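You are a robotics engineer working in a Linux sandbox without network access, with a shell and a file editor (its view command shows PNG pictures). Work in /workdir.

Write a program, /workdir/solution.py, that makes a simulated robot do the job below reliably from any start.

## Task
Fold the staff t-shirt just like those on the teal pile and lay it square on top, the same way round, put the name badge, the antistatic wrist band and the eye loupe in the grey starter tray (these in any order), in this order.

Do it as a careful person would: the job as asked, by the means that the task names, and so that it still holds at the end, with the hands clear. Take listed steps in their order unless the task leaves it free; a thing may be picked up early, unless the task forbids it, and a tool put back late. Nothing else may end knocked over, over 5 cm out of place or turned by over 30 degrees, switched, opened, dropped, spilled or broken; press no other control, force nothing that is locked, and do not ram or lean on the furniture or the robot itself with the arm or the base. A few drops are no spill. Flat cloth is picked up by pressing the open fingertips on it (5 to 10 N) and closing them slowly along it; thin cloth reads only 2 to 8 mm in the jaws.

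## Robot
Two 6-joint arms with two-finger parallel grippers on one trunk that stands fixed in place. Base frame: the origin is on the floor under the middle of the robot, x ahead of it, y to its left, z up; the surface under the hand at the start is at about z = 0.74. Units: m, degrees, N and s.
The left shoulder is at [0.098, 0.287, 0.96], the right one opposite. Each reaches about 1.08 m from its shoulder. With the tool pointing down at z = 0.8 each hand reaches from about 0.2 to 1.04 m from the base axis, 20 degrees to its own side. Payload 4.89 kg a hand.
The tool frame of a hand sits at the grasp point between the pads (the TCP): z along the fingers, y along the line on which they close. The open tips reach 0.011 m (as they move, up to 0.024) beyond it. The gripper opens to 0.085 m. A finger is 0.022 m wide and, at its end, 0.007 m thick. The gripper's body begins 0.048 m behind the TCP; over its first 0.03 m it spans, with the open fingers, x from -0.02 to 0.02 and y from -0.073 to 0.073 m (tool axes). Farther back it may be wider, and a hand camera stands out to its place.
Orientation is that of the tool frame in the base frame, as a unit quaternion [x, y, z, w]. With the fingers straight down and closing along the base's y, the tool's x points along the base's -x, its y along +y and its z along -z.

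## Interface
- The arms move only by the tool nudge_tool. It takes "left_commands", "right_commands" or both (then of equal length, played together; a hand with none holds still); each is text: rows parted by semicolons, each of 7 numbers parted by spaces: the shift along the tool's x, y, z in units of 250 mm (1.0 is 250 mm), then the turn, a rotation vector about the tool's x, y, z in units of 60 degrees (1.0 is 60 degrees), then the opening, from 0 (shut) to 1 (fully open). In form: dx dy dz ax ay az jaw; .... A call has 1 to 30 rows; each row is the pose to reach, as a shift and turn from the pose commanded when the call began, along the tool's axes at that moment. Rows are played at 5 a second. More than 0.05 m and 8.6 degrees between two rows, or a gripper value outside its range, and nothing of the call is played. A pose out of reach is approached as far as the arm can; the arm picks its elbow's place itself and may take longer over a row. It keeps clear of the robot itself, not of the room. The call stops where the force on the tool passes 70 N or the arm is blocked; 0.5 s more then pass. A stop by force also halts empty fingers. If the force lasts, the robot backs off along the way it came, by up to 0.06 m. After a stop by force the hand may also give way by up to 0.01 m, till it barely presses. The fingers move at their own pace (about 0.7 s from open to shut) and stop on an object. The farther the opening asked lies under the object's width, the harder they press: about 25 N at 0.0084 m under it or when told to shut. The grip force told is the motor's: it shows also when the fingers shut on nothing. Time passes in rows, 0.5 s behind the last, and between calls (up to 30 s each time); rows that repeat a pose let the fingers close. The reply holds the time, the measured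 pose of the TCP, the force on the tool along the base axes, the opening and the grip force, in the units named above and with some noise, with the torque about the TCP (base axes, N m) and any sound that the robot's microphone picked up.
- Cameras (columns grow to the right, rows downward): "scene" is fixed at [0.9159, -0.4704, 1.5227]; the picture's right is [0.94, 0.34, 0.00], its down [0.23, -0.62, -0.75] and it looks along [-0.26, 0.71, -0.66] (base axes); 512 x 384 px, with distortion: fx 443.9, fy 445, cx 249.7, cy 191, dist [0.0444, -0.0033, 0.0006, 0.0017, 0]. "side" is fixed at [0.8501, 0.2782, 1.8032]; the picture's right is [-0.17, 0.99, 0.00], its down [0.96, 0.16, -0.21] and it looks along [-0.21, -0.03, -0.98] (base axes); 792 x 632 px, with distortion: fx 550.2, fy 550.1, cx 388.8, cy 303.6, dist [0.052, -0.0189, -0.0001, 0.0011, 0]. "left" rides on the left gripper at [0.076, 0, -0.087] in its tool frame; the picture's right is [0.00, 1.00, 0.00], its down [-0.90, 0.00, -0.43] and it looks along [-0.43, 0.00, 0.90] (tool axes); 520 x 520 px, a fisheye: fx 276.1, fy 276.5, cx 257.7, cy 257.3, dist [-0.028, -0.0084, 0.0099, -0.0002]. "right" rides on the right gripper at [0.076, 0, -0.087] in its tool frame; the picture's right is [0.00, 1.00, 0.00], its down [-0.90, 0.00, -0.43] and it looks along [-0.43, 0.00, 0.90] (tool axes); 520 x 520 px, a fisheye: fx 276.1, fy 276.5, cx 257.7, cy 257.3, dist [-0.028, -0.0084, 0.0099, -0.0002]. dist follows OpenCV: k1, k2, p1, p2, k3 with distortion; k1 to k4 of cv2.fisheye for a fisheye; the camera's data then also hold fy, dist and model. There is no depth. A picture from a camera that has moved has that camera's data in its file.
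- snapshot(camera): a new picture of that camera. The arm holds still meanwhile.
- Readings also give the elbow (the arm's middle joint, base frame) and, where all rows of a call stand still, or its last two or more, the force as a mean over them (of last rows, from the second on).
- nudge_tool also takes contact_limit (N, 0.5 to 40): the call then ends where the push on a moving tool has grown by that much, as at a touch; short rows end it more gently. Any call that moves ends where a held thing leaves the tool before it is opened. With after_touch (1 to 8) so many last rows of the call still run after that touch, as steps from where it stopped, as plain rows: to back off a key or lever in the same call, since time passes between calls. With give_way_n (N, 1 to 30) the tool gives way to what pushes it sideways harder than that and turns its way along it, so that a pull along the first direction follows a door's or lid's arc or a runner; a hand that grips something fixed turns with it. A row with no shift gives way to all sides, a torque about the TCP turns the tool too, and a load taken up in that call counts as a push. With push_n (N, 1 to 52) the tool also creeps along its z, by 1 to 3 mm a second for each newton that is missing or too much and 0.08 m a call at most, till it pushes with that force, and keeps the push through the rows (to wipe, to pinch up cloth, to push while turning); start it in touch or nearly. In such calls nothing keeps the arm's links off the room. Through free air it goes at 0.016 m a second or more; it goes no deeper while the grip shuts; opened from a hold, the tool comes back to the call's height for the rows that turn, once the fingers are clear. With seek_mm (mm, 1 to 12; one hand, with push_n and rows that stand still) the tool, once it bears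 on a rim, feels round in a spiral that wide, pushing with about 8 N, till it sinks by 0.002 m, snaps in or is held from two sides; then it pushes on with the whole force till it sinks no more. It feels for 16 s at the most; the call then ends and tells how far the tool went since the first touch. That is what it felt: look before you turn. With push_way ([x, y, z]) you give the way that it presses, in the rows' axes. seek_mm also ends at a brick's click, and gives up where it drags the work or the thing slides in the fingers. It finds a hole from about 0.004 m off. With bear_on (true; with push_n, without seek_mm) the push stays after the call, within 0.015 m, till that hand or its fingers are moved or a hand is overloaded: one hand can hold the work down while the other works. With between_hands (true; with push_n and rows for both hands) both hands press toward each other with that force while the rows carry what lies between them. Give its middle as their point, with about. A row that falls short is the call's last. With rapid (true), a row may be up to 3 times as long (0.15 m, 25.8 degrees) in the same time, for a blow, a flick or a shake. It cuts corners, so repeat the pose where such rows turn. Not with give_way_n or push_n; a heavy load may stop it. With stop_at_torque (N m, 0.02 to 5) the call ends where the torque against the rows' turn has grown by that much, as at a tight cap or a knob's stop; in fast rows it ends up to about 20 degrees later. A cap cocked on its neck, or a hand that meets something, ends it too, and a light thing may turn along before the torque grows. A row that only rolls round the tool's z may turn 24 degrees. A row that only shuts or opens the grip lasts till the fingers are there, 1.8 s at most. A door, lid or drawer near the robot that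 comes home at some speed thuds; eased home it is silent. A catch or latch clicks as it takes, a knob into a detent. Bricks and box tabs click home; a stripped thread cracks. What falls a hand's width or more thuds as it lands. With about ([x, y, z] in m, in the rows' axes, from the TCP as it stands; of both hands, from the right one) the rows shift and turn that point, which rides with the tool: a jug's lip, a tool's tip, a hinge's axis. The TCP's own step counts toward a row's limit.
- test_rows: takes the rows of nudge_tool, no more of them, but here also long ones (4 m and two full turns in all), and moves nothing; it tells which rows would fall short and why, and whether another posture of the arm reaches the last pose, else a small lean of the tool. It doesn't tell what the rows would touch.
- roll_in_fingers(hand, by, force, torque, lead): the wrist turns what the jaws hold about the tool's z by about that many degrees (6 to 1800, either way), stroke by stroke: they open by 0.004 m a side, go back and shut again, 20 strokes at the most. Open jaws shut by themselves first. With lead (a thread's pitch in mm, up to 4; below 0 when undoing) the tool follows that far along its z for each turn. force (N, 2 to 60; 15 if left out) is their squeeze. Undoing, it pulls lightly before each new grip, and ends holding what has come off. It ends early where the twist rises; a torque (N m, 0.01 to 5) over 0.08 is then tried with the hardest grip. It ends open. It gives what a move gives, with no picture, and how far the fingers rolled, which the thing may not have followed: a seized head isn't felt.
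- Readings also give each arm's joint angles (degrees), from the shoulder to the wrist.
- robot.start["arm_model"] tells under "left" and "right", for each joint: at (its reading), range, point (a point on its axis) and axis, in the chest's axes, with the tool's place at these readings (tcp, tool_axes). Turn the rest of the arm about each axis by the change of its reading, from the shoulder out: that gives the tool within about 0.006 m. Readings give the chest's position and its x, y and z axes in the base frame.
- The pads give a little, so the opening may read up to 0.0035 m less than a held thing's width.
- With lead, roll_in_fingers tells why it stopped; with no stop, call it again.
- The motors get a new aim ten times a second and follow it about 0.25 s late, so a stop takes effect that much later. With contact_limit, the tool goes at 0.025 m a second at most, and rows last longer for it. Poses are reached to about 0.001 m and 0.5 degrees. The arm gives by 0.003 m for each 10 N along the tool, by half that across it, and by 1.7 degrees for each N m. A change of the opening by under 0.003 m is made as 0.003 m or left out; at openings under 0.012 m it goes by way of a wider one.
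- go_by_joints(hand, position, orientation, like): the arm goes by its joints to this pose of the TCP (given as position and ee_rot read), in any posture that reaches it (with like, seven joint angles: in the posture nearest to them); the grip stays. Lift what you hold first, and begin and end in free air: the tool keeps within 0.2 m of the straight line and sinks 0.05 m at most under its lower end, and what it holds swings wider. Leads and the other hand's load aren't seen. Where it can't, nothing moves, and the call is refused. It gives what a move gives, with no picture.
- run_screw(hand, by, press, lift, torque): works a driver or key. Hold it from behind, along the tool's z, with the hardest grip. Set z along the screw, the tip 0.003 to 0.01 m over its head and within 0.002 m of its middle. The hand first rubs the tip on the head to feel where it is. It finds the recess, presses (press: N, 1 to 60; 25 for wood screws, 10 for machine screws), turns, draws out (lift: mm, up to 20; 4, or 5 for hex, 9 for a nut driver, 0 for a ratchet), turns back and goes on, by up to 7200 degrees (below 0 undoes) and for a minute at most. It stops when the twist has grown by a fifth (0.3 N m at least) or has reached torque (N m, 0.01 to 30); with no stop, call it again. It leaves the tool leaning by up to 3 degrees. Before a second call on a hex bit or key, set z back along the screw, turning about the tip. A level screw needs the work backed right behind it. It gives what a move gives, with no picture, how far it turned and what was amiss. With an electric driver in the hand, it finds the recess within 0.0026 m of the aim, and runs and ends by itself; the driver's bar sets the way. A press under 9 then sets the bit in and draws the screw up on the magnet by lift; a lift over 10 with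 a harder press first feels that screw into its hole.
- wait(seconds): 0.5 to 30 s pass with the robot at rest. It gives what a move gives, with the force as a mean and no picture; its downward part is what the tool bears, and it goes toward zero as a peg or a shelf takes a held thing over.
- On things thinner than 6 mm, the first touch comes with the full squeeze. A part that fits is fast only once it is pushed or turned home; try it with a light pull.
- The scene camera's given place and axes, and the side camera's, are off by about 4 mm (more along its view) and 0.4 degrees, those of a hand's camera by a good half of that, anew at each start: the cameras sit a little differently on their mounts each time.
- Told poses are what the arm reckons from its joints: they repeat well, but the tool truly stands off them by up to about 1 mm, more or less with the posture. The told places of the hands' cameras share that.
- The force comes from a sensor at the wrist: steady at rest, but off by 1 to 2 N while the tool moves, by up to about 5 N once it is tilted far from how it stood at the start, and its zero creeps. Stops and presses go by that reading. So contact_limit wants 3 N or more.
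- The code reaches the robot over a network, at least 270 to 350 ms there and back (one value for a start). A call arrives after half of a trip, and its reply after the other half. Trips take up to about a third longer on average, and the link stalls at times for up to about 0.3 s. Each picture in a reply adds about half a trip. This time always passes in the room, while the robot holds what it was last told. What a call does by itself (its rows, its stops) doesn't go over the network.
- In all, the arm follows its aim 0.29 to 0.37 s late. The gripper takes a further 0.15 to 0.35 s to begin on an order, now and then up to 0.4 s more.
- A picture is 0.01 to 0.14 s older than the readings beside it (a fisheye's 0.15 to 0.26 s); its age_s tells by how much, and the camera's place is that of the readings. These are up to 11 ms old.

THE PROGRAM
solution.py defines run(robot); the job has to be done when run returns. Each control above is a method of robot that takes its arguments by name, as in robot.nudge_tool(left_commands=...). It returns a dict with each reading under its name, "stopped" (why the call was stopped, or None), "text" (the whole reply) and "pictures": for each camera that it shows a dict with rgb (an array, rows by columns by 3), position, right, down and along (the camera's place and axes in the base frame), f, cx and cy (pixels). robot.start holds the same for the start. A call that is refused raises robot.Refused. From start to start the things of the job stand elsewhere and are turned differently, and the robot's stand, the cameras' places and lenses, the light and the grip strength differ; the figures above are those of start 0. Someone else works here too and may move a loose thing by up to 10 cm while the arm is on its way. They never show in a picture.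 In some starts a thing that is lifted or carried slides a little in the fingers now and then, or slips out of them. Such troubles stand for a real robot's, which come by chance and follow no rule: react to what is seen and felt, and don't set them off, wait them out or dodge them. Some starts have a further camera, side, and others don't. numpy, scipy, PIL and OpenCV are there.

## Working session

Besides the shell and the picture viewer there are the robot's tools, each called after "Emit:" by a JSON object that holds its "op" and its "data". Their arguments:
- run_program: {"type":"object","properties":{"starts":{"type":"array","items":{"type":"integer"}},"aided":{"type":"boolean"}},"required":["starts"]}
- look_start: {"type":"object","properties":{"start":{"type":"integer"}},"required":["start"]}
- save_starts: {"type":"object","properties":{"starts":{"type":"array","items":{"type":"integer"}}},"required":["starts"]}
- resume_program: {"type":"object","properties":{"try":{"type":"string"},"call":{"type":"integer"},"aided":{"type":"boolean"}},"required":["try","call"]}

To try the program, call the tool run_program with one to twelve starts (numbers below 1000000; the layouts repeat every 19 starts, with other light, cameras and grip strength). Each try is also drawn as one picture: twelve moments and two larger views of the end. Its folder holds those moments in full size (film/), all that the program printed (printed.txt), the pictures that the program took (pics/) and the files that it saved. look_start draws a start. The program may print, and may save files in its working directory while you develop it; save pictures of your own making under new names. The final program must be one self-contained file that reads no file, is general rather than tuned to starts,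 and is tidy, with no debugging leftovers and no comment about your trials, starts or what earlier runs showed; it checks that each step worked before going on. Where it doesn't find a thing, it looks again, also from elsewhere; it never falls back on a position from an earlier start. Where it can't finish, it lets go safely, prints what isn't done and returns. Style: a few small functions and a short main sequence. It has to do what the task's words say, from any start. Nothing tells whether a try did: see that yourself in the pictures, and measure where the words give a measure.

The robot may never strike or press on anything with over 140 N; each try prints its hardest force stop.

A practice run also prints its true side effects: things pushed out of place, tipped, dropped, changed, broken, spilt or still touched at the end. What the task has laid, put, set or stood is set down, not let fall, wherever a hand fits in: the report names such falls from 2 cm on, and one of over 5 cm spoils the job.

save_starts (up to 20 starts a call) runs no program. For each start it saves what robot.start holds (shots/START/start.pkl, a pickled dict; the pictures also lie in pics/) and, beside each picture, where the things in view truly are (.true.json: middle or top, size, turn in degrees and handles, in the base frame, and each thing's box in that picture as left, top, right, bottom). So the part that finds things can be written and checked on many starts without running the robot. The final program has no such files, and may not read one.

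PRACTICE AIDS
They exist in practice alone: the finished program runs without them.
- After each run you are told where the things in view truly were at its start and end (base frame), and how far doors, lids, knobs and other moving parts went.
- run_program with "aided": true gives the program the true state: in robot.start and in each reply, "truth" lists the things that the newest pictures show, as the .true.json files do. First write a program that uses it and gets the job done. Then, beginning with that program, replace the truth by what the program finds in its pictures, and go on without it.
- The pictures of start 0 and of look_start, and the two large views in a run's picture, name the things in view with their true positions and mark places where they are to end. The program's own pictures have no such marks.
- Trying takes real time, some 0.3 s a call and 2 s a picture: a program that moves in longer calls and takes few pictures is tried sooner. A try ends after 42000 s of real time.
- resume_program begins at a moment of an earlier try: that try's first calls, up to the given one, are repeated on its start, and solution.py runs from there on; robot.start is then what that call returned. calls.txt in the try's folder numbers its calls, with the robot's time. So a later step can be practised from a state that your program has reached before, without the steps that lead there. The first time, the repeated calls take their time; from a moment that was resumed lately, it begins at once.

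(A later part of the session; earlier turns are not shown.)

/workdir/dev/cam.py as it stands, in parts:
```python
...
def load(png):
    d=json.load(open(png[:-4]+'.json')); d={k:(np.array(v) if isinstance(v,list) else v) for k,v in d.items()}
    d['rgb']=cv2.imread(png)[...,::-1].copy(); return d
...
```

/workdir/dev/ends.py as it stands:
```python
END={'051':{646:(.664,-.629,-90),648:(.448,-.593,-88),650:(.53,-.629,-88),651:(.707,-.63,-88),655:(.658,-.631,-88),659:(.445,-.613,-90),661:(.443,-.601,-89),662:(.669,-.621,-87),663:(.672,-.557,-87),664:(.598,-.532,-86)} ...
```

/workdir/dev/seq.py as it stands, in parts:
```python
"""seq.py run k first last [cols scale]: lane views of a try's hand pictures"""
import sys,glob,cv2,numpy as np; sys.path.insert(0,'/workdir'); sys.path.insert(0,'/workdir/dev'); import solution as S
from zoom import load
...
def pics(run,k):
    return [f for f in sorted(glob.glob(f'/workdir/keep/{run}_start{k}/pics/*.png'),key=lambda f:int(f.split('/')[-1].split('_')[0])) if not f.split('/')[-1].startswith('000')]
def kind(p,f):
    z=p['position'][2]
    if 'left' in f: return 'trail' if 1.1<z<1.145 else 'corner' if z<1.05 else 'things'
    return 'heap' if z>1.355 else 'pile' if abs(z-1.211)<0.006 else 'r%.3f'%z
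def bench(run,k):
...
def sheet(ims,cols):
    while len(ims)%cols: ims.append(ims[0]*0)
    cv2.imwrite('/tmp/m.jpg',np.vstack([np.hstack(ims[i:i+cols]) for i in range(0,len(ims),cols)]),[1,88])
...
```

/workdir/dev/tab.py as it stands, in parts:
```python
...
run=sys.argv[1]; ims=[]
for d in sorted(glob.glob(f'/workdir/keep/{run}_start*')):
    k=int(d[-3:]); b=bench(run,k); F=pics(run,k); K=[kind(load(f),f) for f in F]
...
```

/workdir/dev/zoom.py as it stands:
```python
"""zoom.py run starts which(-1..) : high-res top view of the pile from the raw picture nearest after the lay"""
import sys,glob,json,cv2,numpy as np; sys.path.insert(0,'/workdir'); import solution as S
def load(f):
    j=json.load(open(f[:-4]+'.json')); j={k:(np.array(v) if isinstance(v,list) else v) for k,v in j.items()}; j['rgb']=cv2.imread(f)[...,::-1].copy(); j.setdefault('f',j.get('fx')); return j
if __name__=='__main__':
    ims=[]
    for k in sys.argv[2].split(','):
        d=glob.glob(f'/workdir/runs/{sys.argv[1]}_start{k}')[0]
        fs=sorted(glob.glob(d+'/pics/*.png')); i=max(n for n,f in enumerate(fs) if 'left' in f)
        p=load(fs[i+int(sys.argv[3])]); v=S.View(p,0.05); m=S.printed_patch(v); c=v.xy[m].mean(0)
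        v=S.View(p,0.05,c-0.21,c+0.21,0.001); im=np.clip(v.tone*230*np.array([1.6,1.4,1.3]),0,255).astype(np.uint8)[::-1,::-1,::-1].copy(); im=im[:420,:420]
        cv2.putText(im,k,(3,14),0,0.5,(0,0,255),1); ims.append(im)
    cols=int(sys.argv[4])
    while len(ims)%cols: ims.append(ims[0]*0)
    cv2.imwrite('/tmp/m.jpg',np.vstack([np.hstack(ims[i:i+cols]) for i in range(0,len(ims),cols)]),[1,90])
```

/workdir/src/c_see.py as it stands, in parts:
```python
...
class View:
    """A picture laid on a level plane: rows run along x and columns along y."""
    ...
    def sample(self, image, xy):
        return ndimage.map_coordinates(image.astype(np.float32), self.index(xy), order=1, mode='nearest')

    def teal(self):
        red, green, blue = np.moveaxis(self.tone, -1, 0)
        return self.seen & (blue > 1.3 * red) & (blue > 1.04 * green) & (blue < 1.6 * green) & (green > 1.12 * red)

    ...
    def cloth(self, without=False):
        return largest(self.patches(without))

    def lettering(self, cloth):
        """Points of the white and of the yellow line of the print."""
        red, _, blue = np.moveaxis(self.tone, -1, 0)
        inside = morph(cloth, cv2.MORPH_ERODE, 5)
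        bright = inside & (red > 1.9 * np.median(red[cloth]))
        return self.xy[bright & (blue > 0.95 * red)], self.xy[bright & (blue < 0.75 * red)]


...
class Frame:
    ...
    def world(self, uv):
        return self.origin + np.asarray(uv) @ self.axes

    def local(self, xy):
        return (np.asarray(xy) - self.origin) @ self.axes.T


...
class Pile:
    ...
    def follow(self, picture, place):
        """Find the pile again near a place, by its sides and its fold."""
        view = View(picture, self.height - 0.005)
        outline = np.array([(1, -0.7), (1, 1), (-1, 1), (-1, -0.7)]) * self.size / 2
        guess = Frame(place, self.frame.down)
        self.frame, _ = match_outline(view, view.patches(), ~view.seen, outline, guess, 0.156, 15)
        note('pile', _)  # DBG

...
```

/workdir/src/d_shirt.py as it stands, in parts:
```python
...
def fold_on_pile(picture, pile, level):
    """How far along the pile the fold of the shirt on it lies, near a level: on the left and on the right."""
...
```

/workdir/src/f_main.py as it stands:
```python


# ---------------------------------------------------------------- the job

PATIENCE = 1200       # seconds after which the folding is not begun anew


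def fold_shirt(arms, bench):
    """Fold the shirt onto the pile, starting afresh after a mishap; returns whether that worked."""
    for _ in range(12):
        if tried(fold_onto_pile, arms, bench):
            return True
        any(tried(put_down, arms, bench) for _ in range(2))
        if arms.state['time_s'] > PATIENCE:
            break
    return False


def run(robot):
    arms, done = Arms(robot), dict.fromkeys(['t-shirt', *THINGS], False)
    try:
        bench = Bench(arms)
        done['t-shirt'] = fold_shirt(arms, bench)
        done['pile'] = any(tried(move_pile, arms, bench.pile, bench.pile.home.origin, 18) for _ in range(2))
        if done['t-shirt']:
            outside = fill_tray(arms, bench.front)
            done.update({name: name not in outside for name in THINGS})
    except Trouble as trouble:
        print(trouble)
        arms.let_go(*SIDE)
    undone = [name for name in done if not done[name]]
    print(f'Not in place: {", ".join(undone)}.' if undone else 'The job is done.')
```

View /tmp/m.jpg

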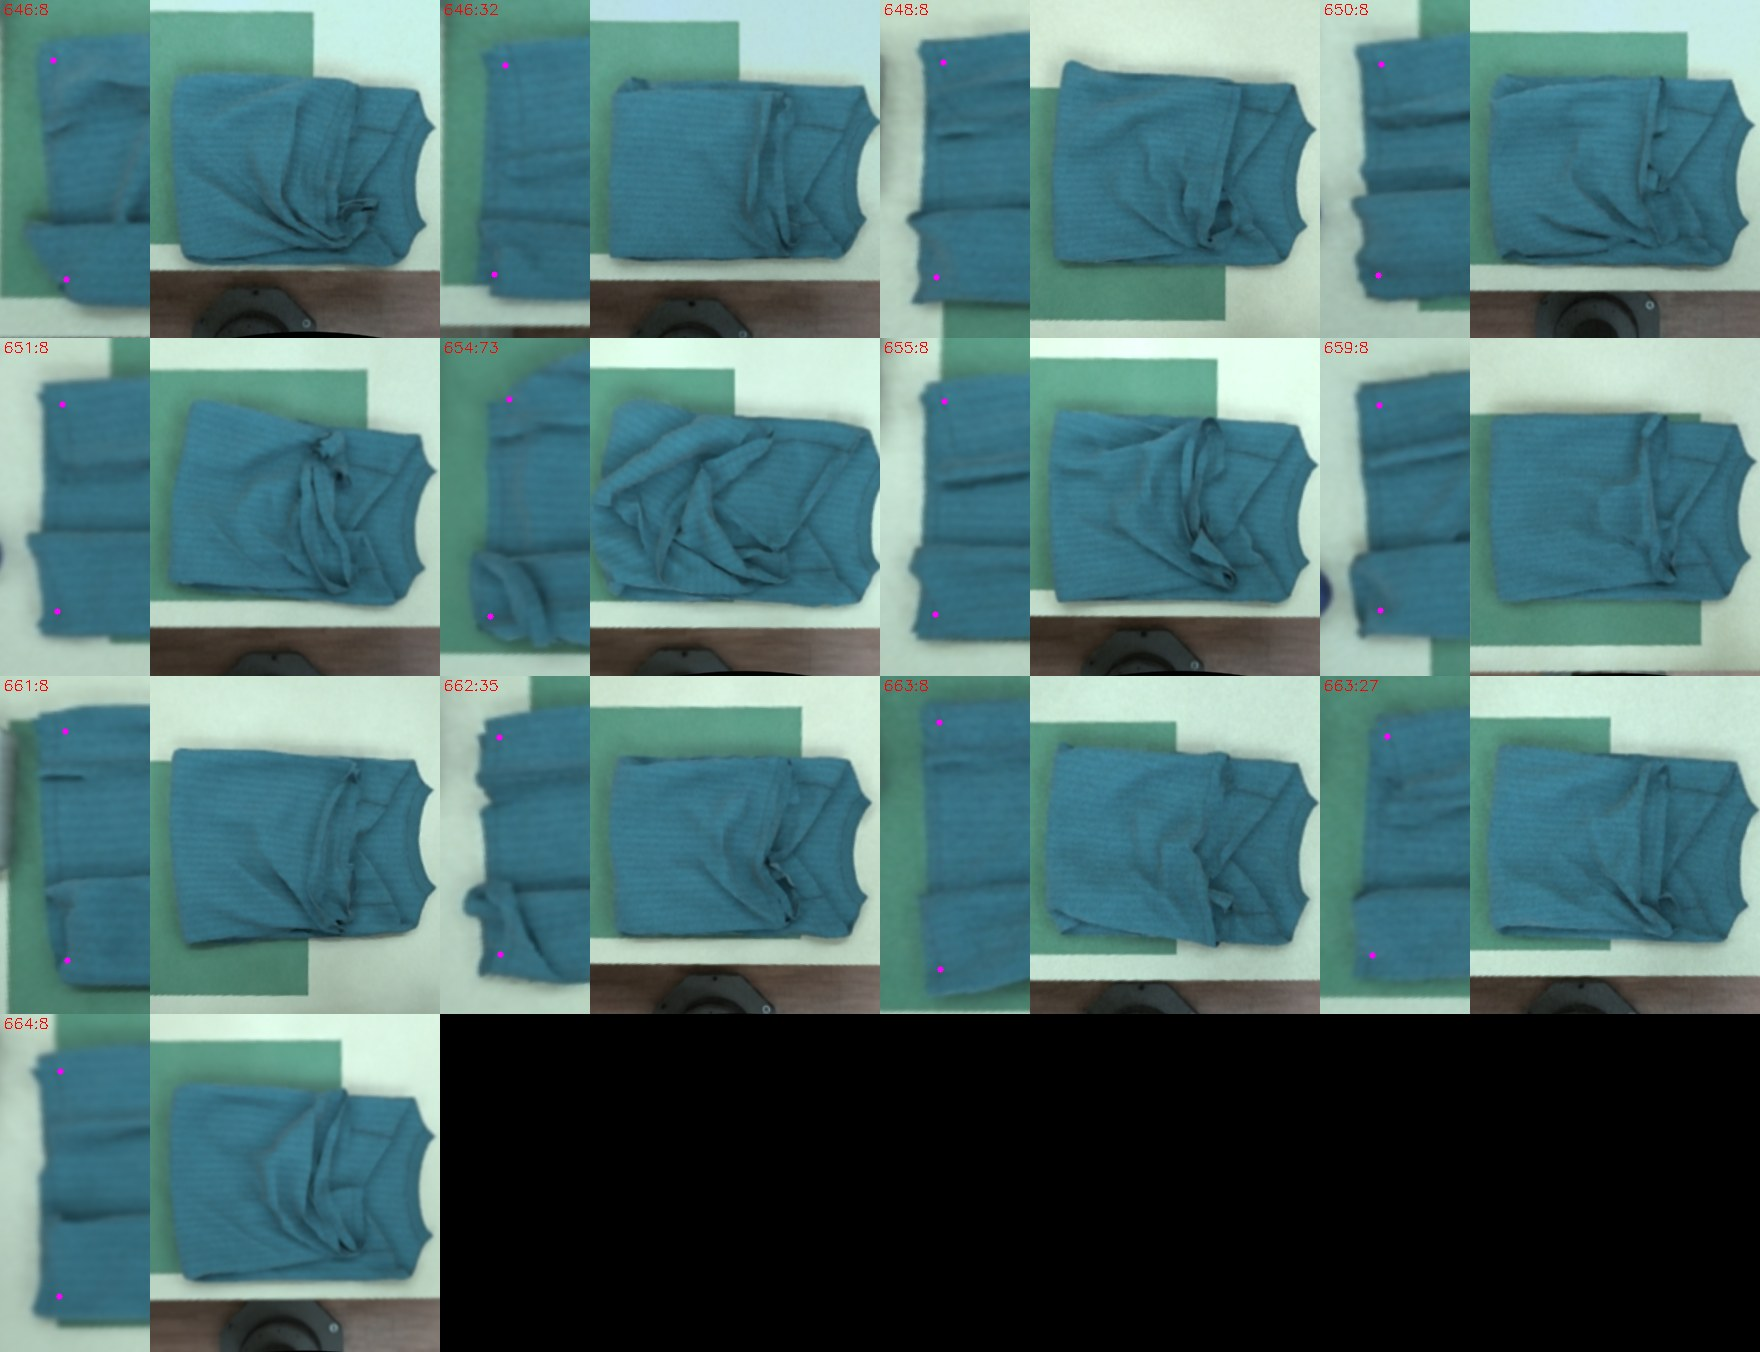

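```bash
cd /workdir; cat > dev/pa.py <<'EOF'
import sys; sys.path.insert(0,'/workdir/dev')
from seq import *
from ends import END
run=sys.argv[1]; ims=[]
def cut(p,fr,h,v0,v1):
    x,y=fr.origin; v=S.View(p,h,(x-.26,y-.24),(x+.36,y+.24),0.001); m=v.teal()
    g=fr.world(np.stack(np.meshgrid(np.arange(.18,-.18,-.0015),np.arange(v0,v1,.0015)),-1))
    im=np.dstack([v.sample(v.tone[...,c],g) for c in (2,1,0)]); im=np.clip(im*110/np.median(v.tone[m],0)[::-1]*(1.25,1.1,.6),0,255).astype(np.uint8)[:360,:240].copy()
    im[::6,120-94]=im[::6,120+94]=(0,0,255); return im
for d in sorted(glob.glob(f'/workdir/keep/{run}_start*')):
    k=int(d[-3:]); b=bench(run,k); F=pics(run,k); P=[load(f) for f in F]; K=[kind(p,f) for p,f in zip(P,F)]; pile=b.pile
    for i in [i for i,t in enumerate(K) if t[0]=='r' and abs(float(t[1:])-1.22)<.004 and K[i-1]=='pile' or t=='pile' and K[i-1]=='pile' and P[i]['along'][0]>.5]:
        pile.follow(P[i-1],P[i-1]['position'][:2]+[.056,0]); fr=pile.frame
        v=S.View(P[i],pile.height+.01); L=fr.local(v.xy[v.cloth()]); v2=S.View(P[i],.015); L2=fr.local(v2.xy[v2.cloth()])
        mid=lambda L,a,z:(lambda u:'%.3f/%.3f'%((u.max()+u.min())/2,np.ptp(u)))(L[(L[:,1]>a)&(L[:,1]<z),0])
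        lev=S.fold_on_pile(P[i],pile,-.03)
        v3=S.View(P[i+1],pile.height+.01); c3=v3.cloth(); L3=fr.local(v3.xy[c3]); pile.follow(P[i+1],fr.origin)
        print(k,i,'slab',mid(L,.03,.15),'overlap',mid(L,-.15,-.08),'beyond',mid(L2,-.26,-.2),'lev',np.round(list(lev.values()),3),'-> far',mid(L3,-.14,-.08),'near',mid(L3,.08,.15),'ends %.3f %.3f'%(L3[:,1].min(),L3[:,1].max()),
              '| off',(pile.frame.local(v3.lettering(c3)[0]).mean(0)-pile.lettering+(0,.015)).round(3),'over',(np.ptp(pile.frame.local(v3.xy[c3]),axis=0)-pile.size).round(3),'turn %.1f'%(pile.frame.down-fr.down))
        im=np.hstack([cut(P[i],fr,.048,-.32,.22),cut(P[i+1],fr,.048,-.32,.22)]); cv2.putText(im,f'{k}:{i}',(3,14),0,.5,(0,0,255),1); ims.append(im)
sheet(ims,4)
EOF
python3 dev/pa.py 051
```

```text
646 39 slab -0.001/0.263 overlap -0.006/0.287 beyond -0.006/0.289 lev [-0.056 -0.064] -> far 0.004/0.279 near -0.002/0.280 ends -0.173 0.190 | off [-0.015 -0.029] over [0.003 0.009] turn 0.0
648 14 slab -0.002/0.263 overlap -0.001/0.304 beyond -0.007/0.307 lev [-0.092 -0.076] -> far 0.008/0.293 near 0.002/0.299 ends -0.183 0.183 | off [ 0.002 -0.006] over [0.021 0.012] turn -0.3
650 14 slab -0.003/0.263 overlap -0.005/0.295 beyond -0.007/0.300 lev [-0.072 -0.06 ] -> far 0.014/0.299 near 0.001/0.292 ends -0.186 0.196 | off [ 0.015 -0.033] over [0.026 0.028] turn 0.0
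651 14 slab 0.015/0.262 overlap 0.001/0.298 beyond -0.004/0.282 lev [-0.082 -0.082] -> far 0.008/0.285 near 0.002/0.291 ends -0.179 0.182 | off [-0.002 -0.014] over [0.014 0.006] turn 1.7
655 15 slab -0.001/0.261 overlap 0.005/0.295 beyond -0.006/0.305 lev [-0.068 -0.044] -> far 0.010/0.287 near 0.006/0.293 ends -0.197 0.180 | off [ 0.003 -0.019] over [0.011 0.025] turn 0.0
659 14 slab -0.003/0.261 overlap 0.003/0.286 beyond -0.002/0.292 lev [-0.096 -0.078] -> far 0.001/0.298 near 0.002/0.289 ends -0.184 0.186 | off [ 0.015 -0.013] over [0.02  0.017] turn -1.0
661 14 slab -0.002/0.263 overlap -0.009/0.291 beyond -0.005/0.296 lev [-0.086 -0.086] -> far -0.003/0.284 near -0.009/0.288 ends -0.185 0.183 | off [ 0.003 -0.014] over [0.01  0.012] turn -0.3
662 41 slab -0.003/0.262 overlap -0.006/0.287 beyond -0.003/0.289 lev [-0.068 -0.07 ] -> far 0.004/0.295 near -0.002/0.280 ends -0.171 0.193 | off [ 0.02  -0.035] over [0.016 0.011] turn -0.3
663 15 slab -0.000/0.261 overlap -0.012/0.296 beyond -0.013/0.301 lev [-0.072 -0.068] -> far -0.002/0.296 near -0.013/0.286 ends -0.197 0.177 | off [ 0.012 -0.023] over [0.024 0.019] turn 0.0
663 34 slab 0.007/0.266 overlap 0.004/0.297 beyond 0.000/0.291 lev [-0.07  -0.064] -> far 0.008/0.290 near 0.000/0.277 ends -0.195 0.178 | off [ 0.007 -0.004] over [0.008 0.018] turn 0.7
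664 14 slab -0.001/0.262 overlap 0.007/0.305 beyond -0.001/0.313 lev [-0.094 -0.07 ] -> far 0.013/0.295 near 0.013/0.302 ends -0.182 0.181 | off [ 0.023 -0.008] over [0.024 0.009] turn -1.3
```

View /tmp/m.jpg

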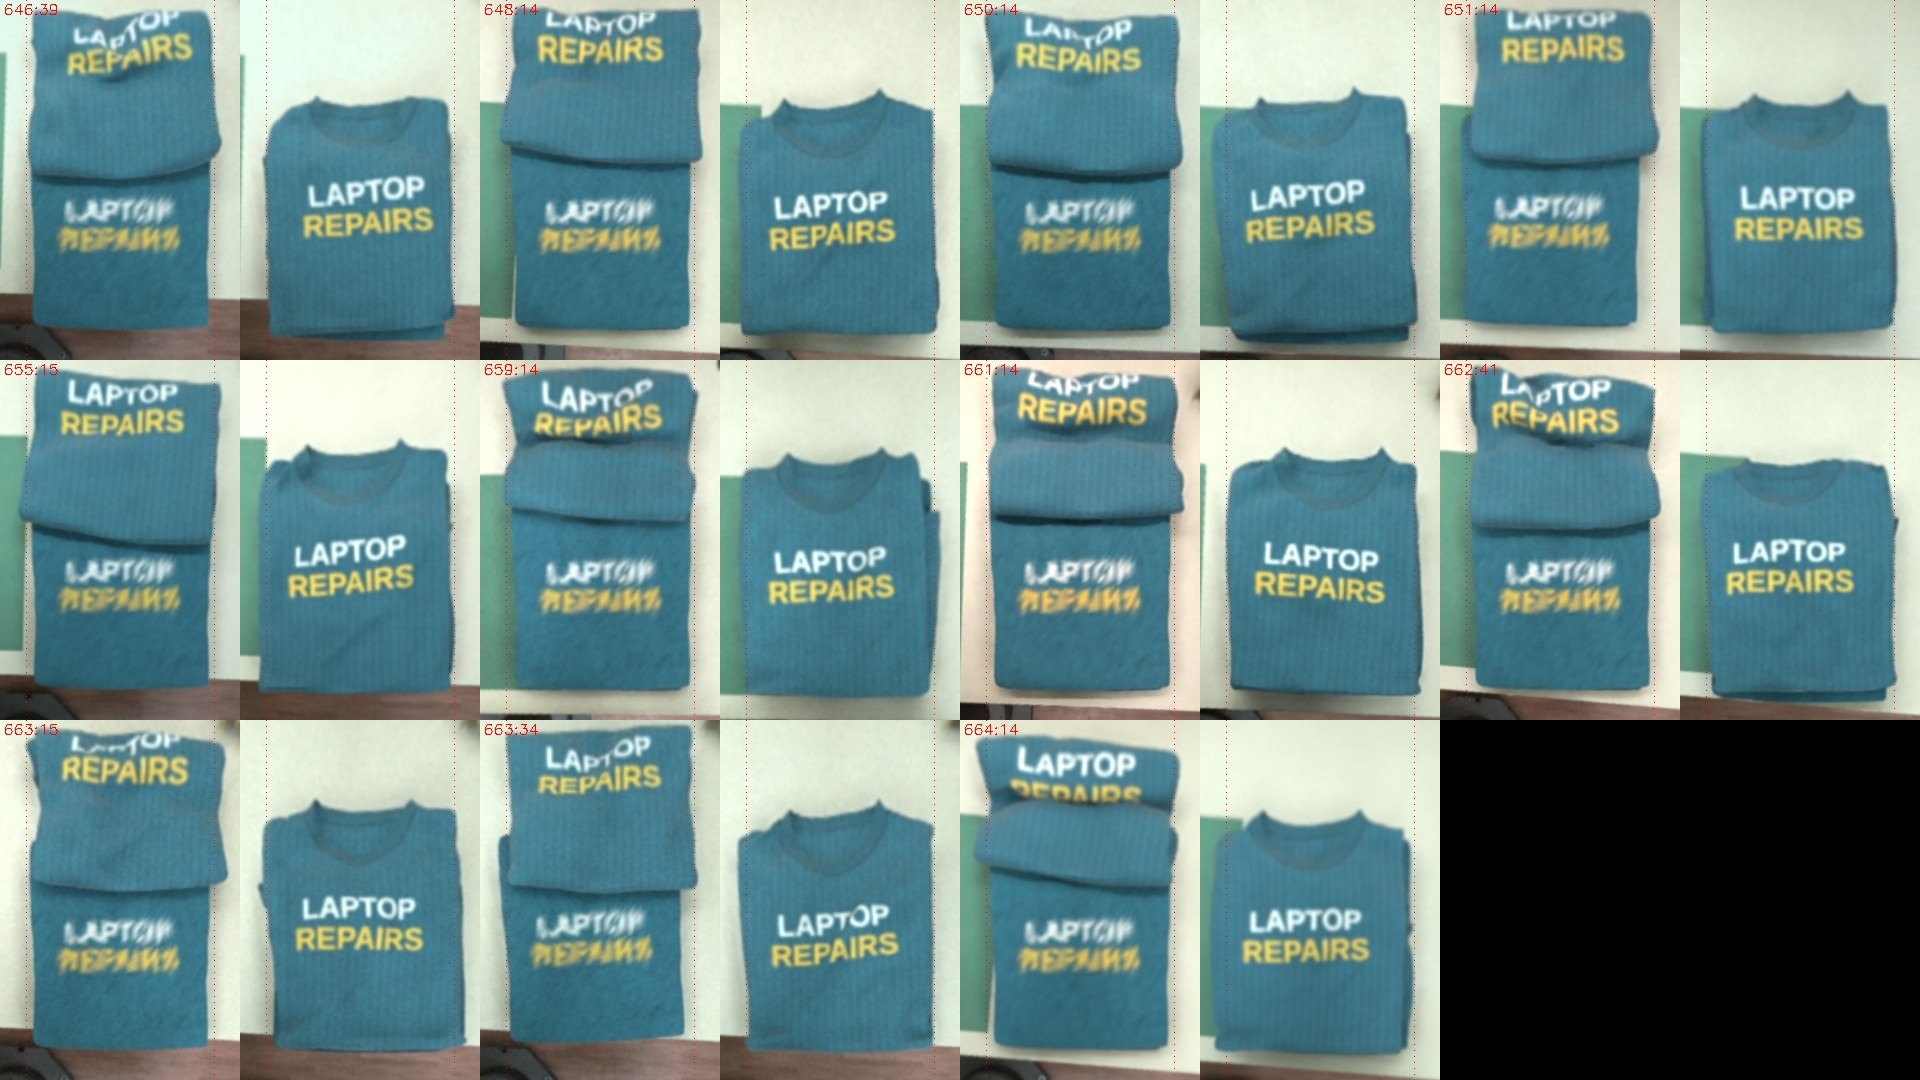

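```bash
cd /workdir; wc -l src/a_head.py src/dbg.py src/b_arm.py src/c_see.py src/d_shirt.py src/e_things.py src/f_main.py solution.py; cat src/a_head.py src/dbg.py src/b_arm.py
```

```text
    56 src/a_head.py
    36 src/dbg.py
   200 src/b_arm.py
   195 src/c_see.py
   464 src/d_shirt.py
   164 src/e_things.py
    32 src/f_main.py
  1074 solution.py
  2221 total
"""Fold the staff t-shirt onto its pile, then put the three small things in the starter tray."""
from functools import partial
from typing import NamedTuple

import cv2
import numpy as np
from scipy import ndimage, stats
from scipy.spatial.transform import Rotation, Slerp
import time, pickle  # DBG

TABLE = 0.74          # height of the bench top
CELL = 0.002          # pixel size of the top views
SIDE = {'left': 1, 'right': -1}
TIP = 0.024           # how far the shut fingertips reach beyond the TCP
THICKEST = 0.026      # the most that pinched cloth reads in the jaws

# Half of the flat shirt's outline: (distance from its middle line, distance below the collar's tips).
NECK, COLLAR, SHOULDER = (0.077, 0.0), (0.090, 0.015), (0.207, 0.075)
CUFF_TOP, CUFF_LOW, ARMPIT, HEM = (0.357, 0.186), (0.281, 0.305), (0.235, 0.287), (0.235, 0.692)
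SLEEVE = [COLLAR, SHOULDER, CUFF_TOP, CUFF_LOW, ARMPIT, (0.235, 0.35)]


class Trouble(Exception):
    """A step did not have the result that it should have."""


def tried(step, *arguments):
    """Run a step; returns whether it worked, and tells why if it did not."""
    try:
        step(*arguments)
        return True
    except Trouble as trouble:
        print(f'{step.__name__}: {trouble}')
        return False


def unit(v):
    return np.asarray(v, float) / (np.linalg.norm(v) + 1e-12)


def heading(v):
    return np.degrees(np.arctan2(v[1], v[0]))


def ray(degrees):
    return np.array([np.cos(np.radians(degrees)), np.sin(np.radians(degrees))])


def wrap(degrees, period=360):
    return (degrees + period / 2) % period - period / 2


def above(xy, height):
    return np.array([xy[0], xy[1], TABLE + height])


# DBG-BEGIN
QUIET = False
T0 = time.time()
COUNT = [0]
CALLS = [0]
def log(*a):
    if not QUIET:
        print(*[np.round(x, 3).tolist() if isinstance(x, (np.ndarray, float, np.floating)) else x for x in a], flush=True)
def note(*a):
    if not QUIET:
        open('trace.txt', 'a').write('# ' + ' '.join(str(np.round(np.asarray(x, float), 3).tolist() if isinstance(x, (np.ndarray, float, np.floating)) else x) for x in a) + '\n')
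def trace(arms, options):
    s = arms.state
    line = '   t=%.1f/%.0f ' % (s['time_s'], time.time() - T0) + ' '.join('%s%s f%s w%.1f' % (h[0], np.round(s[h + '_position'], 3).tolist(), s[h + '_ft_force'], s[h + '_grip_width'] * 1000) for h in SIDE) + ' %s %s' % (options or '', (s['stopped'] or '')[:120])
    for t in s.get('truth') or []:
        if 'neck' in t:
            line += '\n        own %s neck %s open %s top %s corners %s' % (t['own_corners'], t['neck'], t['lies_open'], t['top_z'], t['corners'])
    if not QUIET:
        open('trace.txt', 'a').write(line + '\n')
def show(tag, view, mask=None, lines=(), points=()):
    im = np.clip(view.rgb - 2, 0, 255).astype(np.uint8)[..., ::-1].copy()
    im[~view.seen] //= 2
    if mask is not None:
        im[mask & ~ndimage.binary_erosion(mask)] = (0, 255, 255)
    px = lambda xy: np.rint(np.moveaxis(view.index(xy), 0, -1)[..., ::-1]).astype(np.int32)
    for line in lines:
        cv2.polylines(im, [px(np.array(line))], False, (0, 0, 255), 1)
    for p in points:
        cv2.circle(im, tuple(int(v) for v in px(np.array(p[:2]))), 3, (255, 0, 255), -1)
    COUNT[0] += 1
    cv2.imwrite('v%02d_%s.png' % (COUNT[0], tag), im[::-1, ::-1])
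OUTLINE = [(0, 0.02), NECK, COLLAR, SHOULDER, CUFF_TOP, CUFF_LOW, ARMPIT, HEM]
OUTLINE = OUTLINE + [(-u, v) for u, v in OUTLINE[::-1]]
# DBG-END


# ---------------------------------------------------------------- arms

def tipped(tilt, toward):
    """The turn that swings the tips of hanging fingers toward a heading."""
    return Rotation.from_rotvec(np.append(ray(toward - 90), 0) * tilt, degrees=True)


def tool(yaw=0.0, tilt=0.0, toward=0.0):
    """Fingers down, turned by yaw (0: closing along y), then tipped by tilt toward a heading."""
    return tipped(tilt, toward) * Rotation.from_euler('z', yaw, degrees=True) * Rotation.from_quat([0, 1, 0, 0])


def bearing(hand, p):
    return heading([p[0] - 0.06, p[1] - 0.42 * SIDE[hand]])


def wrist(p, rot):
    return p - rot.apply([0, 0, 0.242 + TIP])


def fits(hand, p, rot):
    """Whether the arm reaches this pose and keeps within the robot's own width on the wall's side."""
    root = np.array([0.06, 0.42 * SIDE[hand], 0.96])
    z, joint = rot.apply([0, 0, 1]), wrist(p, rot) - root
    swing = heading(joint) + SIDE[hand] * np.degrees(np.arcsin(min(1, 0.134 / np.hypot(*joint[:2]))))
    ahead, across = np.append(ray(swing), 0), np.append(ray(swing + 90), 0)
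    link = unit(np.cross(z, across))
    out, up = (joint - 0.1 * link) @ ahead, (joint - 0.1 * link)[2]
    span = np.hypot(out, up)
    if not 0.2 < span < 0.802:
        return False
    elbow = 0.425 * np.cos(np.arctan2(up, out) + np.arccos((span ** 2 + 0.027) / (0.85 * span)))
    roll = np.degrees(np.arctan2(rot.apply([1, 0, 0]) @ np.cross(link, z), -rot.apply([1, 0, 0]) @ link))
    return abs(roll) < 165 and root[1] + max(out * ahead[1], elbow * ahead[1]) < 0.485


def reaching(hand, p, yaw, wish=0, toward=None):
    """The orientation with this yaw, leaning (outward) as nearly as wished, in which the hand gets to p, if any."""
    toward = bearing(hand, p) if toward is None else toward
    tilts = sorted(range(-30, 91, 3), key=lambda tilt: abs(tilt - wish))
    rots = (tool(yaw, tilt, toward) for tilt in tilts)
    return next((rot for rot in rots if all(fits(hand, point, rot) for point in np.atleast_2d(p))), None)


def pinching(hand, p, closing, yaw_near, wrists, lean=0, scoop=0):
    """The (yaw, orientation) that gets to p and closes most nearly along a heading.

    The tips are level, unless the rear one is to lie lower and scoop up an edge.
    """
    first = yaw_near + wrap(closing - 90 - yaw_near, 180)
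    choices = [(abs(change) + 1.5 * abs(tilt - lean) + abs(flip) / 6 + 35 * (tilt > 33) + 6 * (scoop - dip),
                first + change + flip, tilt, dip, closing + change)
               for change in range(-90, 91, 10) for flip in (-180, 0, 180) for dip in range(scoop, -1, -6)
               for tilt in range(-60, 43, 3)]    # the camera is on top for a negative tilt
    for _, yaw, tilt, dip, toward in sorted(choices):
        rot = tipped(dip, toward) * tool(yaw, tilt, yaw)
        if max(abs(yaw), abs(yaw - bearing(hand, p))) < 178 and fits(hand, p, rot) \
                and all(np.linalg.norm(wrist(p, rot) - other) > 0.21 for other in wrists):
            note('pinching', SIDE[hand], p, yaw, tilt, dip)  # DBG
            return yaw, rot
    raise Trouble('the cloth is out of reach')


class Arms:
    """The robot's two hands, moved along straight legs; a hand's place is that of its shut fingertips."""

    def __init__(self, robot):
        self.robot, self.state = robot, robot.start
        self.jaw = {hand: min(1.0, self.width(hand) / 0.085) for hand in SIDE}
        self.jaw = {hand: 0.0 if self.state[hand + '_grasp_force'] > 3 else self.jaw[hand] for hand in SIDE}  # DBG
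        self.yaw = {hand: 0.0 for hand in SIDE}

    def place(self, hand):
        return self.state[hand + '_position'] + self.rot(hand).apply([0, 0, TIP])

    def rot(self, hand):
        return Rotation.from_quat(self.state[hand + '_ee_rot'])

    def width(self, hand):
        return self.state[hand + '_grip_width']

    def picture(self, camera):
        return self.robot.snapshot(camera=camera)['pictures'][camera]

    def play(self, paths, **options):
        """Play lists of (position, orientation, opening), one per hand; returns why it stopped, if it did."""
        first = 0
        while first < len(next(iter(paths.values()))):
            commands = {}
            for hand, path in paths.items():
                back, tcp = self.rot(hand).inv(), self.state[hand + '_position']
                rows = [[*back.apply(p - rot.apply([0, 0, TIP]) - tcp) / 0.25,
                         *(back * rot).as_rotvec(degrees=True) / 60, jaw] for p, rot, jaw in path[first:first + 30]]
                commands[hand + '_commands'] = '; '.join(' '.join('%.5f' % v for v in row) for row in rows)
                self.jaw[hand] = rows[-1][-1]
            try:
                self.state = self.robot.nudge_tool(**commands, **options)
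            except self.robot.Refused as refusal:
                raise Trouble(refusal) from None
            trace(self, options)  # DBG
            stopped = self.state['stopped']
            if stopped and 'left the tool' in stopped and all(self.jaw[hand] == 1 for hand in paths):
                first += np.argmin([np.linalg.norm(p - self.place(hand)) for p, *_ in path[first:first + 30]])
            elif stopped:
                return stopped
            elif 'out of reach' in self.state['text']:
                log(self.state['text'].split('out of reach')[1][:130])  # DBG
                raise Trouble('an arm cannot follow its path')
            else:
                first += 30
        return None

    def go(self, *legs, **options):
        """Each leg gives per hand a dict of at, jaw, and rot or yaw, tilt and toward; and perhaps its step or rows."""
        hands = [hand for hand in SIDE if any(hand in leg for leg in legs)]
        paths = {hand: [(self.place(hand), self.rot(hand), self.jaw[hand])] for hand in hands}
        for leg in legs:
            goals, rows = {}, leg.get('rows', 1)
            for hand in hands:
                aim, (p, rot, jaw) = leg.get(hand, {}), paths[hand][-1]
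                self.yaw[hand] = aim.get('yaw', self.yaw[hand])
                at = np.array(aim.get('at', p), float)
                turned = aim.get('rot', rot)
                if 'at' in aim and 'rot' not in aim:
                    turned = reaching(hand, at, self.yaw[hand], aim.get('tilt', 0), aim.get('toward'))
                if turned is None:
                    raise Trouble(f'{at.round(2)} is out of reach for the {hand} hand')
                goals[hand] = at, turned, aim.get('jaw', jaw)
                rows = max(rows, np.linalg.norm(at - p) / leg.get('step', 0.044),
                           np.degrees((rot.inv() * turned).magnitude()) / 8)
            for hand, (at, turned, jaw) in goals.items():
                p, rot, _ = paths[hand][-1]
                between = Slerp([0, 1], Rotation.concatenate([rot, turned]))
                paths[hand] += [(p + (at - p) * t, between(t), jaw)
                                for t in np.linspace(0, 1, int(np.ceil(rows)) + 1)[1:]]
        stopped = self.play({hand: path[1:] for hand, path in paths.items()}, **options)
        if stopped and 'contact_limit' not in options:
            raise Trouble(stopped)
        return stopped

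    def press(self, hands, opening):
        """Bear straight down on the cloth while the jaws close along it."""
        ways = [self.rot(hand).inv().apply([0, 0, -1]) for hand in hands]
        if ways[0] @ ways[-1] < 0.97:
            for hand in hands:
                self.press([hand], opening)
            return
        self.play({hand: [(self.place(hand), self.rot(hand), opening * share) for share in (1, 1, 0.67, 0.33, 0, 0)]
                   for hand in hands}, push_n=7, push_way=unit(sum(ways)).round(4).tolist())

    def pinch(self, opening=0.5, least=0.0015, **spots):
        """Pinch up cloth; a spot is a place on its surface and a heading, into the cloth, along which to close."""
        over, near, wrists = {}, {}, []
        for hand, (p, closing, *lean) in spots.items():
            yaw, rot = pinching(hand, p, closing, self.yaw[hand], wrists, *lean)
            wrists.append(wrist(p, rot))
            over[hand] = dict(at=p + [0, 0, 0.07], yaw=yaw, rot=rot, jaw=opening)
            near[hand] = dict(at=p + [0, 0, 0.002], rot=rot)
        self.go(over, {**near, 'step': 0.02})
        self.press(spots, opening)
        log('pinch', *[round(self.width(hand) * 1000, 1) for hand in spots])  # DBG
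        for hand, (p, closing, *_) in spots.items():
            if not least < self.width(hand) < THICKEST:
                deeper, wider = p + [*0.008 * ray(closing), 0.002], min(1, opening + 0.15)
                self.go({hand: dict(at=p + [0, 0, 0.01], rot=self.rot(hand), jaw=wider), 'rows': 3},
                        {hand: dict(at=deeper, rot=self.rot(hand)), 'rows': 2})
                self.press([hand], wider)
                log('again', round(self.width(hand) * 1000, 1))  # DBG
        self.check(*spots)

    def holds(self, hand):
        return self.jaw[hand] == 0 and 0.0006 < self.width(hand) < THICKEST

    def check(self, *hands):
        for hand in hands:
            if not self.holds(hand):
                raise Trouble(f'the {hand} hand holds no cloth')

    def let_go(self, *hands, opening=0.4, comb=(0, 0)):
        """Open the jaws, stroke the pinched edge flat by a level shift if asked, and draw them up and back."""
        stroke, rise = {'step': 0.015}, {}
        for hand, shift in zip(hands, np.broadcast_to(comb, (len(hands), 2))):
            rot, end = self.rot(hand), self.place(hand) + [*shift, 0]
            for leg, at in (stroke, end), (rise, end + [0, 0, 0.02] - rot.apply([0, 0, 0.07])):
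                relaxed = None if fits(hand, at, rot) else reaching(hand, at, self.yaw[hand])
                leg[hand] = dict(at=at, rot=rot if relaxed is None else relaxed)
        tried(self.go, {**{hand: dict(jaw=opening) for hand in hands}, 'rows': 3}, stroke, rise)

    def feel(self, hand, xy):
        """The height of what stands at a place."""
        self.go({hand: dict(at=above(xy, 0.11), yaw=0, jaw=0), 'rows': 4})
        self.go({hand: dict(at=above(xy, 0.005)), 'step': 0.004}, contact_limit=4)
        return self.place(hand)[2] - TABLE

    def look(self, hand, xy, height, tilt=0):
        """Take a hand over a place, and a picture from there."""
        self.go({hand: dict(at=above(xy, height), yaw=0, tilt=tilt, jaw=1), 'rows': 3}, {'rows': 2})
        return self.picture(hand)
```

```bash
cd /workdir; cat src/c_see.py
```

```text
# ---------------------------------------------------------------- seeing

def project(picture, points):
    """Pixels of base-frame points in a hand camera's fisheye picture."""
    d = points - picture['position']
    x, y, z = d @ picture['right'], d @ picture['down'], d @ picture['along']
    r = np.hypot(x, y) + 1e-9
    t = np.arctan2(r, z)
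    scale = t * np.polyval([*picture['dist'][::-1], 1], t * t) / r
    return picture['cx'] + picture['f'] * x * scale, picture['cy'] + picture['fy'] * y * scale


class View:
    """A picture laid on a level plane: rows run along x and columns along y."""

    def __init__(self, picture, height=0.004, low=(0.1, -1.0), high=(1.35, 0.62), cell=CELL):
        self.picture, self.low, self.cell = picture, np.array(low), cell
        self.xy = np.stack(np.meshgrid(*[np.arange(a, b, cell) for a, b in zip(low, high)], indexing='ij'), -1)
        u, v = project(picture, np.dstack([self.xy, np.full(self.xy.shape[:2], TABLE + height)]))
        rgb = cv2.GaussianBlur(picture['rgb'].astype(np.float32), (0, 0), 0.6)
        self.rgb = cv2.remap(rgb, u.astype(np.float32), v.astype(np.float32), cv2.INTER_LINEAR) + 2
        du, dv = (u - picture['cx']) / picture['f'], (v - picture['cy']) / picture['fy']
        self.seen = (np.hypot(du, dv) < 1.02) & (u > 2) & (u < rgb.shape[1] - 3) & (v > 2) \
            & ((dv < 0.1) | (dv < 0.45) & (np.abs(du) < 0.3))
        self.tone = self.rgb / bench_colour(picture)

    def index(self, xy):
        return np.moveaxis((np.asarray(xy) - self.low) / self.cell, -1, 0)

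    def sample(self, image, xy):
        return ndimage.map_coordinates(image.astype(np.float32), self.index(xy), order=1, mode='nearest')

    def teal(self):
        red, green, blue = np.moveaxis(self.tone, -1, 0)
        return self.seen & (blue > 1.3 * red) & (blue > 1.04 * green) & (blue < 1.6 * green) & (green > 1.12 * red)

    def patches(self, without=False):
        """All teal patches, with their print and their folds' shadows filled in."""
        mask = ndimage.binary_fill_holes(morph(self.teal() & ~np.asarray(without), cv2.MORPH_CLOSE, 2))
        return morph(mask, cv2.MORPH_OPEN, 2)

    def cloth(self, without=False):
        return largest(self.patches(without))

    def lettering(self, cloth):
        """Points of the white and of the yellow line of the print."""
        red, _, blue = np.moveaxis(self.tone, -1, 0)
        inside = morph(cloth, cv2.MORPH_ERODE, 5)
        bright = inside & (red > 1.9 * np.median(red[cloth]))
        return self.xy[bright & (blue > 0.95 * red)], self.xy[bright & (blue < 0.75 * red)]


def bench_colour(picture):
    """The colour of the bright, unclipped, cream parts of a picture: its white balance and exposure."""
    rgb = cv2.blur(picture['rgb'], (5, 5))[::4, ::4].reshape(-1, 3).astype(float) + 2
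    red, green, blue = rgb.T
    cream = (rgb.max(1) < 252) & (red > 0.85 * green) & (red < 1.22 * green) & (blue < 0.97 * green) & (green > 60)
    if cream.sum() < 50:
        return np.array([200.0, 190.0, 160.0])
    return np.median(rgb[cream & (green >= np.median(green[cream]))], axis=0)


def morph(mask, operation, radius):
    disc = cv2.getStructuringElement(cv2.MORPH_ELLIPSE, (2 * radius + 1,) * 2)
    return cv2.morphologyEx(mask.astype(np.uint8), operation, disc) > 0


def largest(mask):
    labels, count = ndimage.label(mask)
    return labels == 1 + np.argmax(np.bincount(labels.ravel())[1:]) if count else mask


def depth_inside(view, mask):
    """Signed distance to a mask's outline, positive inside."""
    return (ndimage.distance_transform_edt(mask) - ndimage.distance_transform_edt(~mask) - (mask - 0.5)) * view.cell


class Frame:
    """Where a shirt lies: the point between its collar's tips, and the heading from there to its hem."""

    def __init__(self, origin, down):
        self.origin, self.down = np.array(origin, float), down
        self.axes = np.array([ray(down - 90), ray(down)])

    def world(self, uv):
        return self.origin + np.asarray(uv) @ self.axes

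    def local(self, xy):
        return (np.asarray(xy) - self.origin) @ self.axes.T


def mirrored(corners):
    return [(-u, v) for u, v in corners[::-1]]


def match_outline(view, cloth, blind, corners, guess, shift, turn):
    """Fit a stretch of the shirt's outline to the cloth's; returns its Frame and the mean miss."""
    points, depths = [], []
    for a, b in zip(np.array(corners[:-1]), np.array(corners[1:])):
        inward = unit([a[1] - b[1], b[0] - a[0]])
        for t in np.linspace(0, 1, int(np.linalg.norm(b - a) / 0.012) + 3)[1:-1]:
            points += [a + (b - a) * t + inward * depth for depth in (-0.008, 0.008)]
            depths += [-0.008, 0.008]
    middle = np.mean(points, axis=0)
    points, depth = np.array(points) - middle, np.where(blind, np.nan, depth_inside(view, cloth))
    centre, down, step = guess.world(middle), guess.down, 0.012
    while step > 0.0005:
        grid = np.arange(-shift, shift + 1e-6, step)
        centres = centre + np.stack(np.meshgrid(grid, grid), -1).reshape(-1, 1, 2)
        trials = []
        for angle in down + np.arange(-turn, turn + 1e-6, step * 250):
            rows, columns = np.rint(view.index(centres + Frame((0, 0), angle).world(points))).astype(int)
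            found = depth[rows.clip(0, depth.shape[0] - 1), columns.clip(0, depth.shape[1] - 1)]
            miss = np.nan_to_num(np.minimum(np.abs(found - depths), 0.02), nan=0.008).mean(1)
            trials.append((miss.min(), angle, *centres[miss.argmin(), 0]))
        miss, down, *centre = min(trials)
        shift, turn, step = step, step * 250, step / 3
    return Frame(centre - Frame((0, 0), down).world(middle), down), miss


def front_edge(view):
    """The x at which the bench top begins."""
    red, green, _ = np.moveaxis(view.tone, -1, 0)
    top = view.seen & (green > 0.6) & (red < 1.15 * green) | view.teal()
    share = (top - 0.5 * view.seen)[:, np.abs(view.xy[0, :, 1]) < 0.4].sum(1)
    return view.xy[np.convolve(share, [1] * 12 + [-1] * 12, 'same').argmax(), 0, 0]


def lobe(view, cloth, allowed):
    """A spot just inside the cloth's most protruding part, and the heading across that part."""
    bulk = depth_inside(view, cloth) > 0.7 * depth_inside(view, cloth).max()
    out = ndimage.distance_transform_edt(~bulk) * cloth * allowed
    if not out.any():
        raise Trouble('the shirt is not to be seen')
    return tip_of(view, cloth, view.xy[np.unravel_index(out.argmax(), out.shape)])


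def tip_of(view, cloth, toward):
    """A spot just inside the end of the cloth that is nearest to a place, and the heading across that end."""
    points = view.xy[cloth]
    if not len(points):
        raise Trouble('the shirt is not to be seen')
    end = points[np.linalg.norm(points - toward, axis=1).argmin()]
    inward = unit(points[np.linalg.norm(points - end, axis=1) < 0.05].mean(0) - end)
    return end + 0.018 * inward, heading(inward) + 90


def printed_patch(view):
    """The teal patch that shows the most print."""
    labels, _ = ndimage.label(view.patches())
    patches = [labels == i for i in np.nonzero(np.bincount(labels.ravel()) * view.cell ** 2 > 0.03)[0] if i]
    if not any(all(map(len, view.lettering(patch))) for patch in patches):
        raise Trouble('the pile is not to be seen')
    return max(patches, key=lambda patch: len(view.lettering(patch)[0]))


def middle_of_pile(picture):
    view = View(picture, 0.04)
    return view.xy[printed_patch(view)].mean(0)


def edge(frame, points, axis, sign, span):
    """Where cloth ends along one axis of a frame (the top end if sign is 1), at both ends of a span of the other."""
    local, stations = frame.local(points), np.linspace(*span, 15)
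    ends = [(s, sign * np.max(sign * local[close, axis]))
            for s in stations if (close := np.abs(local[:, 1 - axis] - s) < 0.004).any()]
    if len(ends) < 8:
        raise Trouble('an edge of the shirt is not where it should be')
    slope, offset, *_ = stats.theilslopes(*np.transpose(ends)[::-1], method='joint')
    return offset + slope * np.array(span)


class Pile:
    """The pile's top: its height and size, a Frame at its middle that points from collar to fold, and its print."""

    def __init__(self, picture, height):
        view = View(picture, height - 0.005)
        mask = printed_patch(view)
        white, yellow = (points.mean(0) for points in view.lettering(mask))
        centre, _, angle = cv2.minAreaRect(view.xy[mask].astype(np.float32))
        self.frame = Frame(centre, angle + 90 * round((heading(yellow - white) - angle) / 90))
        self.height, self.size = height, np.ptp(self.frame.local(view.xy[mask]), axis=0)
        self.follow(picture, centre)
        self.home, self.lettering = self.frame, self.frame.local(white)

    def follow(self, picture, place):
        """Find the pile again near a place, by its sides and its fold."""
        view = View(picture, self.height - 0.005)
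        outline = np.array([(1, -0.7), (1, 1), (-1, 1), (-1, -0.7)]) * self.size / 2
        guess = Frame(place, self.frame.down)
        self.frame, _ = match_outline(view, view.patches(), ~view.seen, outline, guess, 0.156, 15)
        note('pile', _)  # DBG

    def covers(self, xy, margin):
        return (np.abs(self.frame.local(xy)) < self.size / 2 + margin).all(-1)
```

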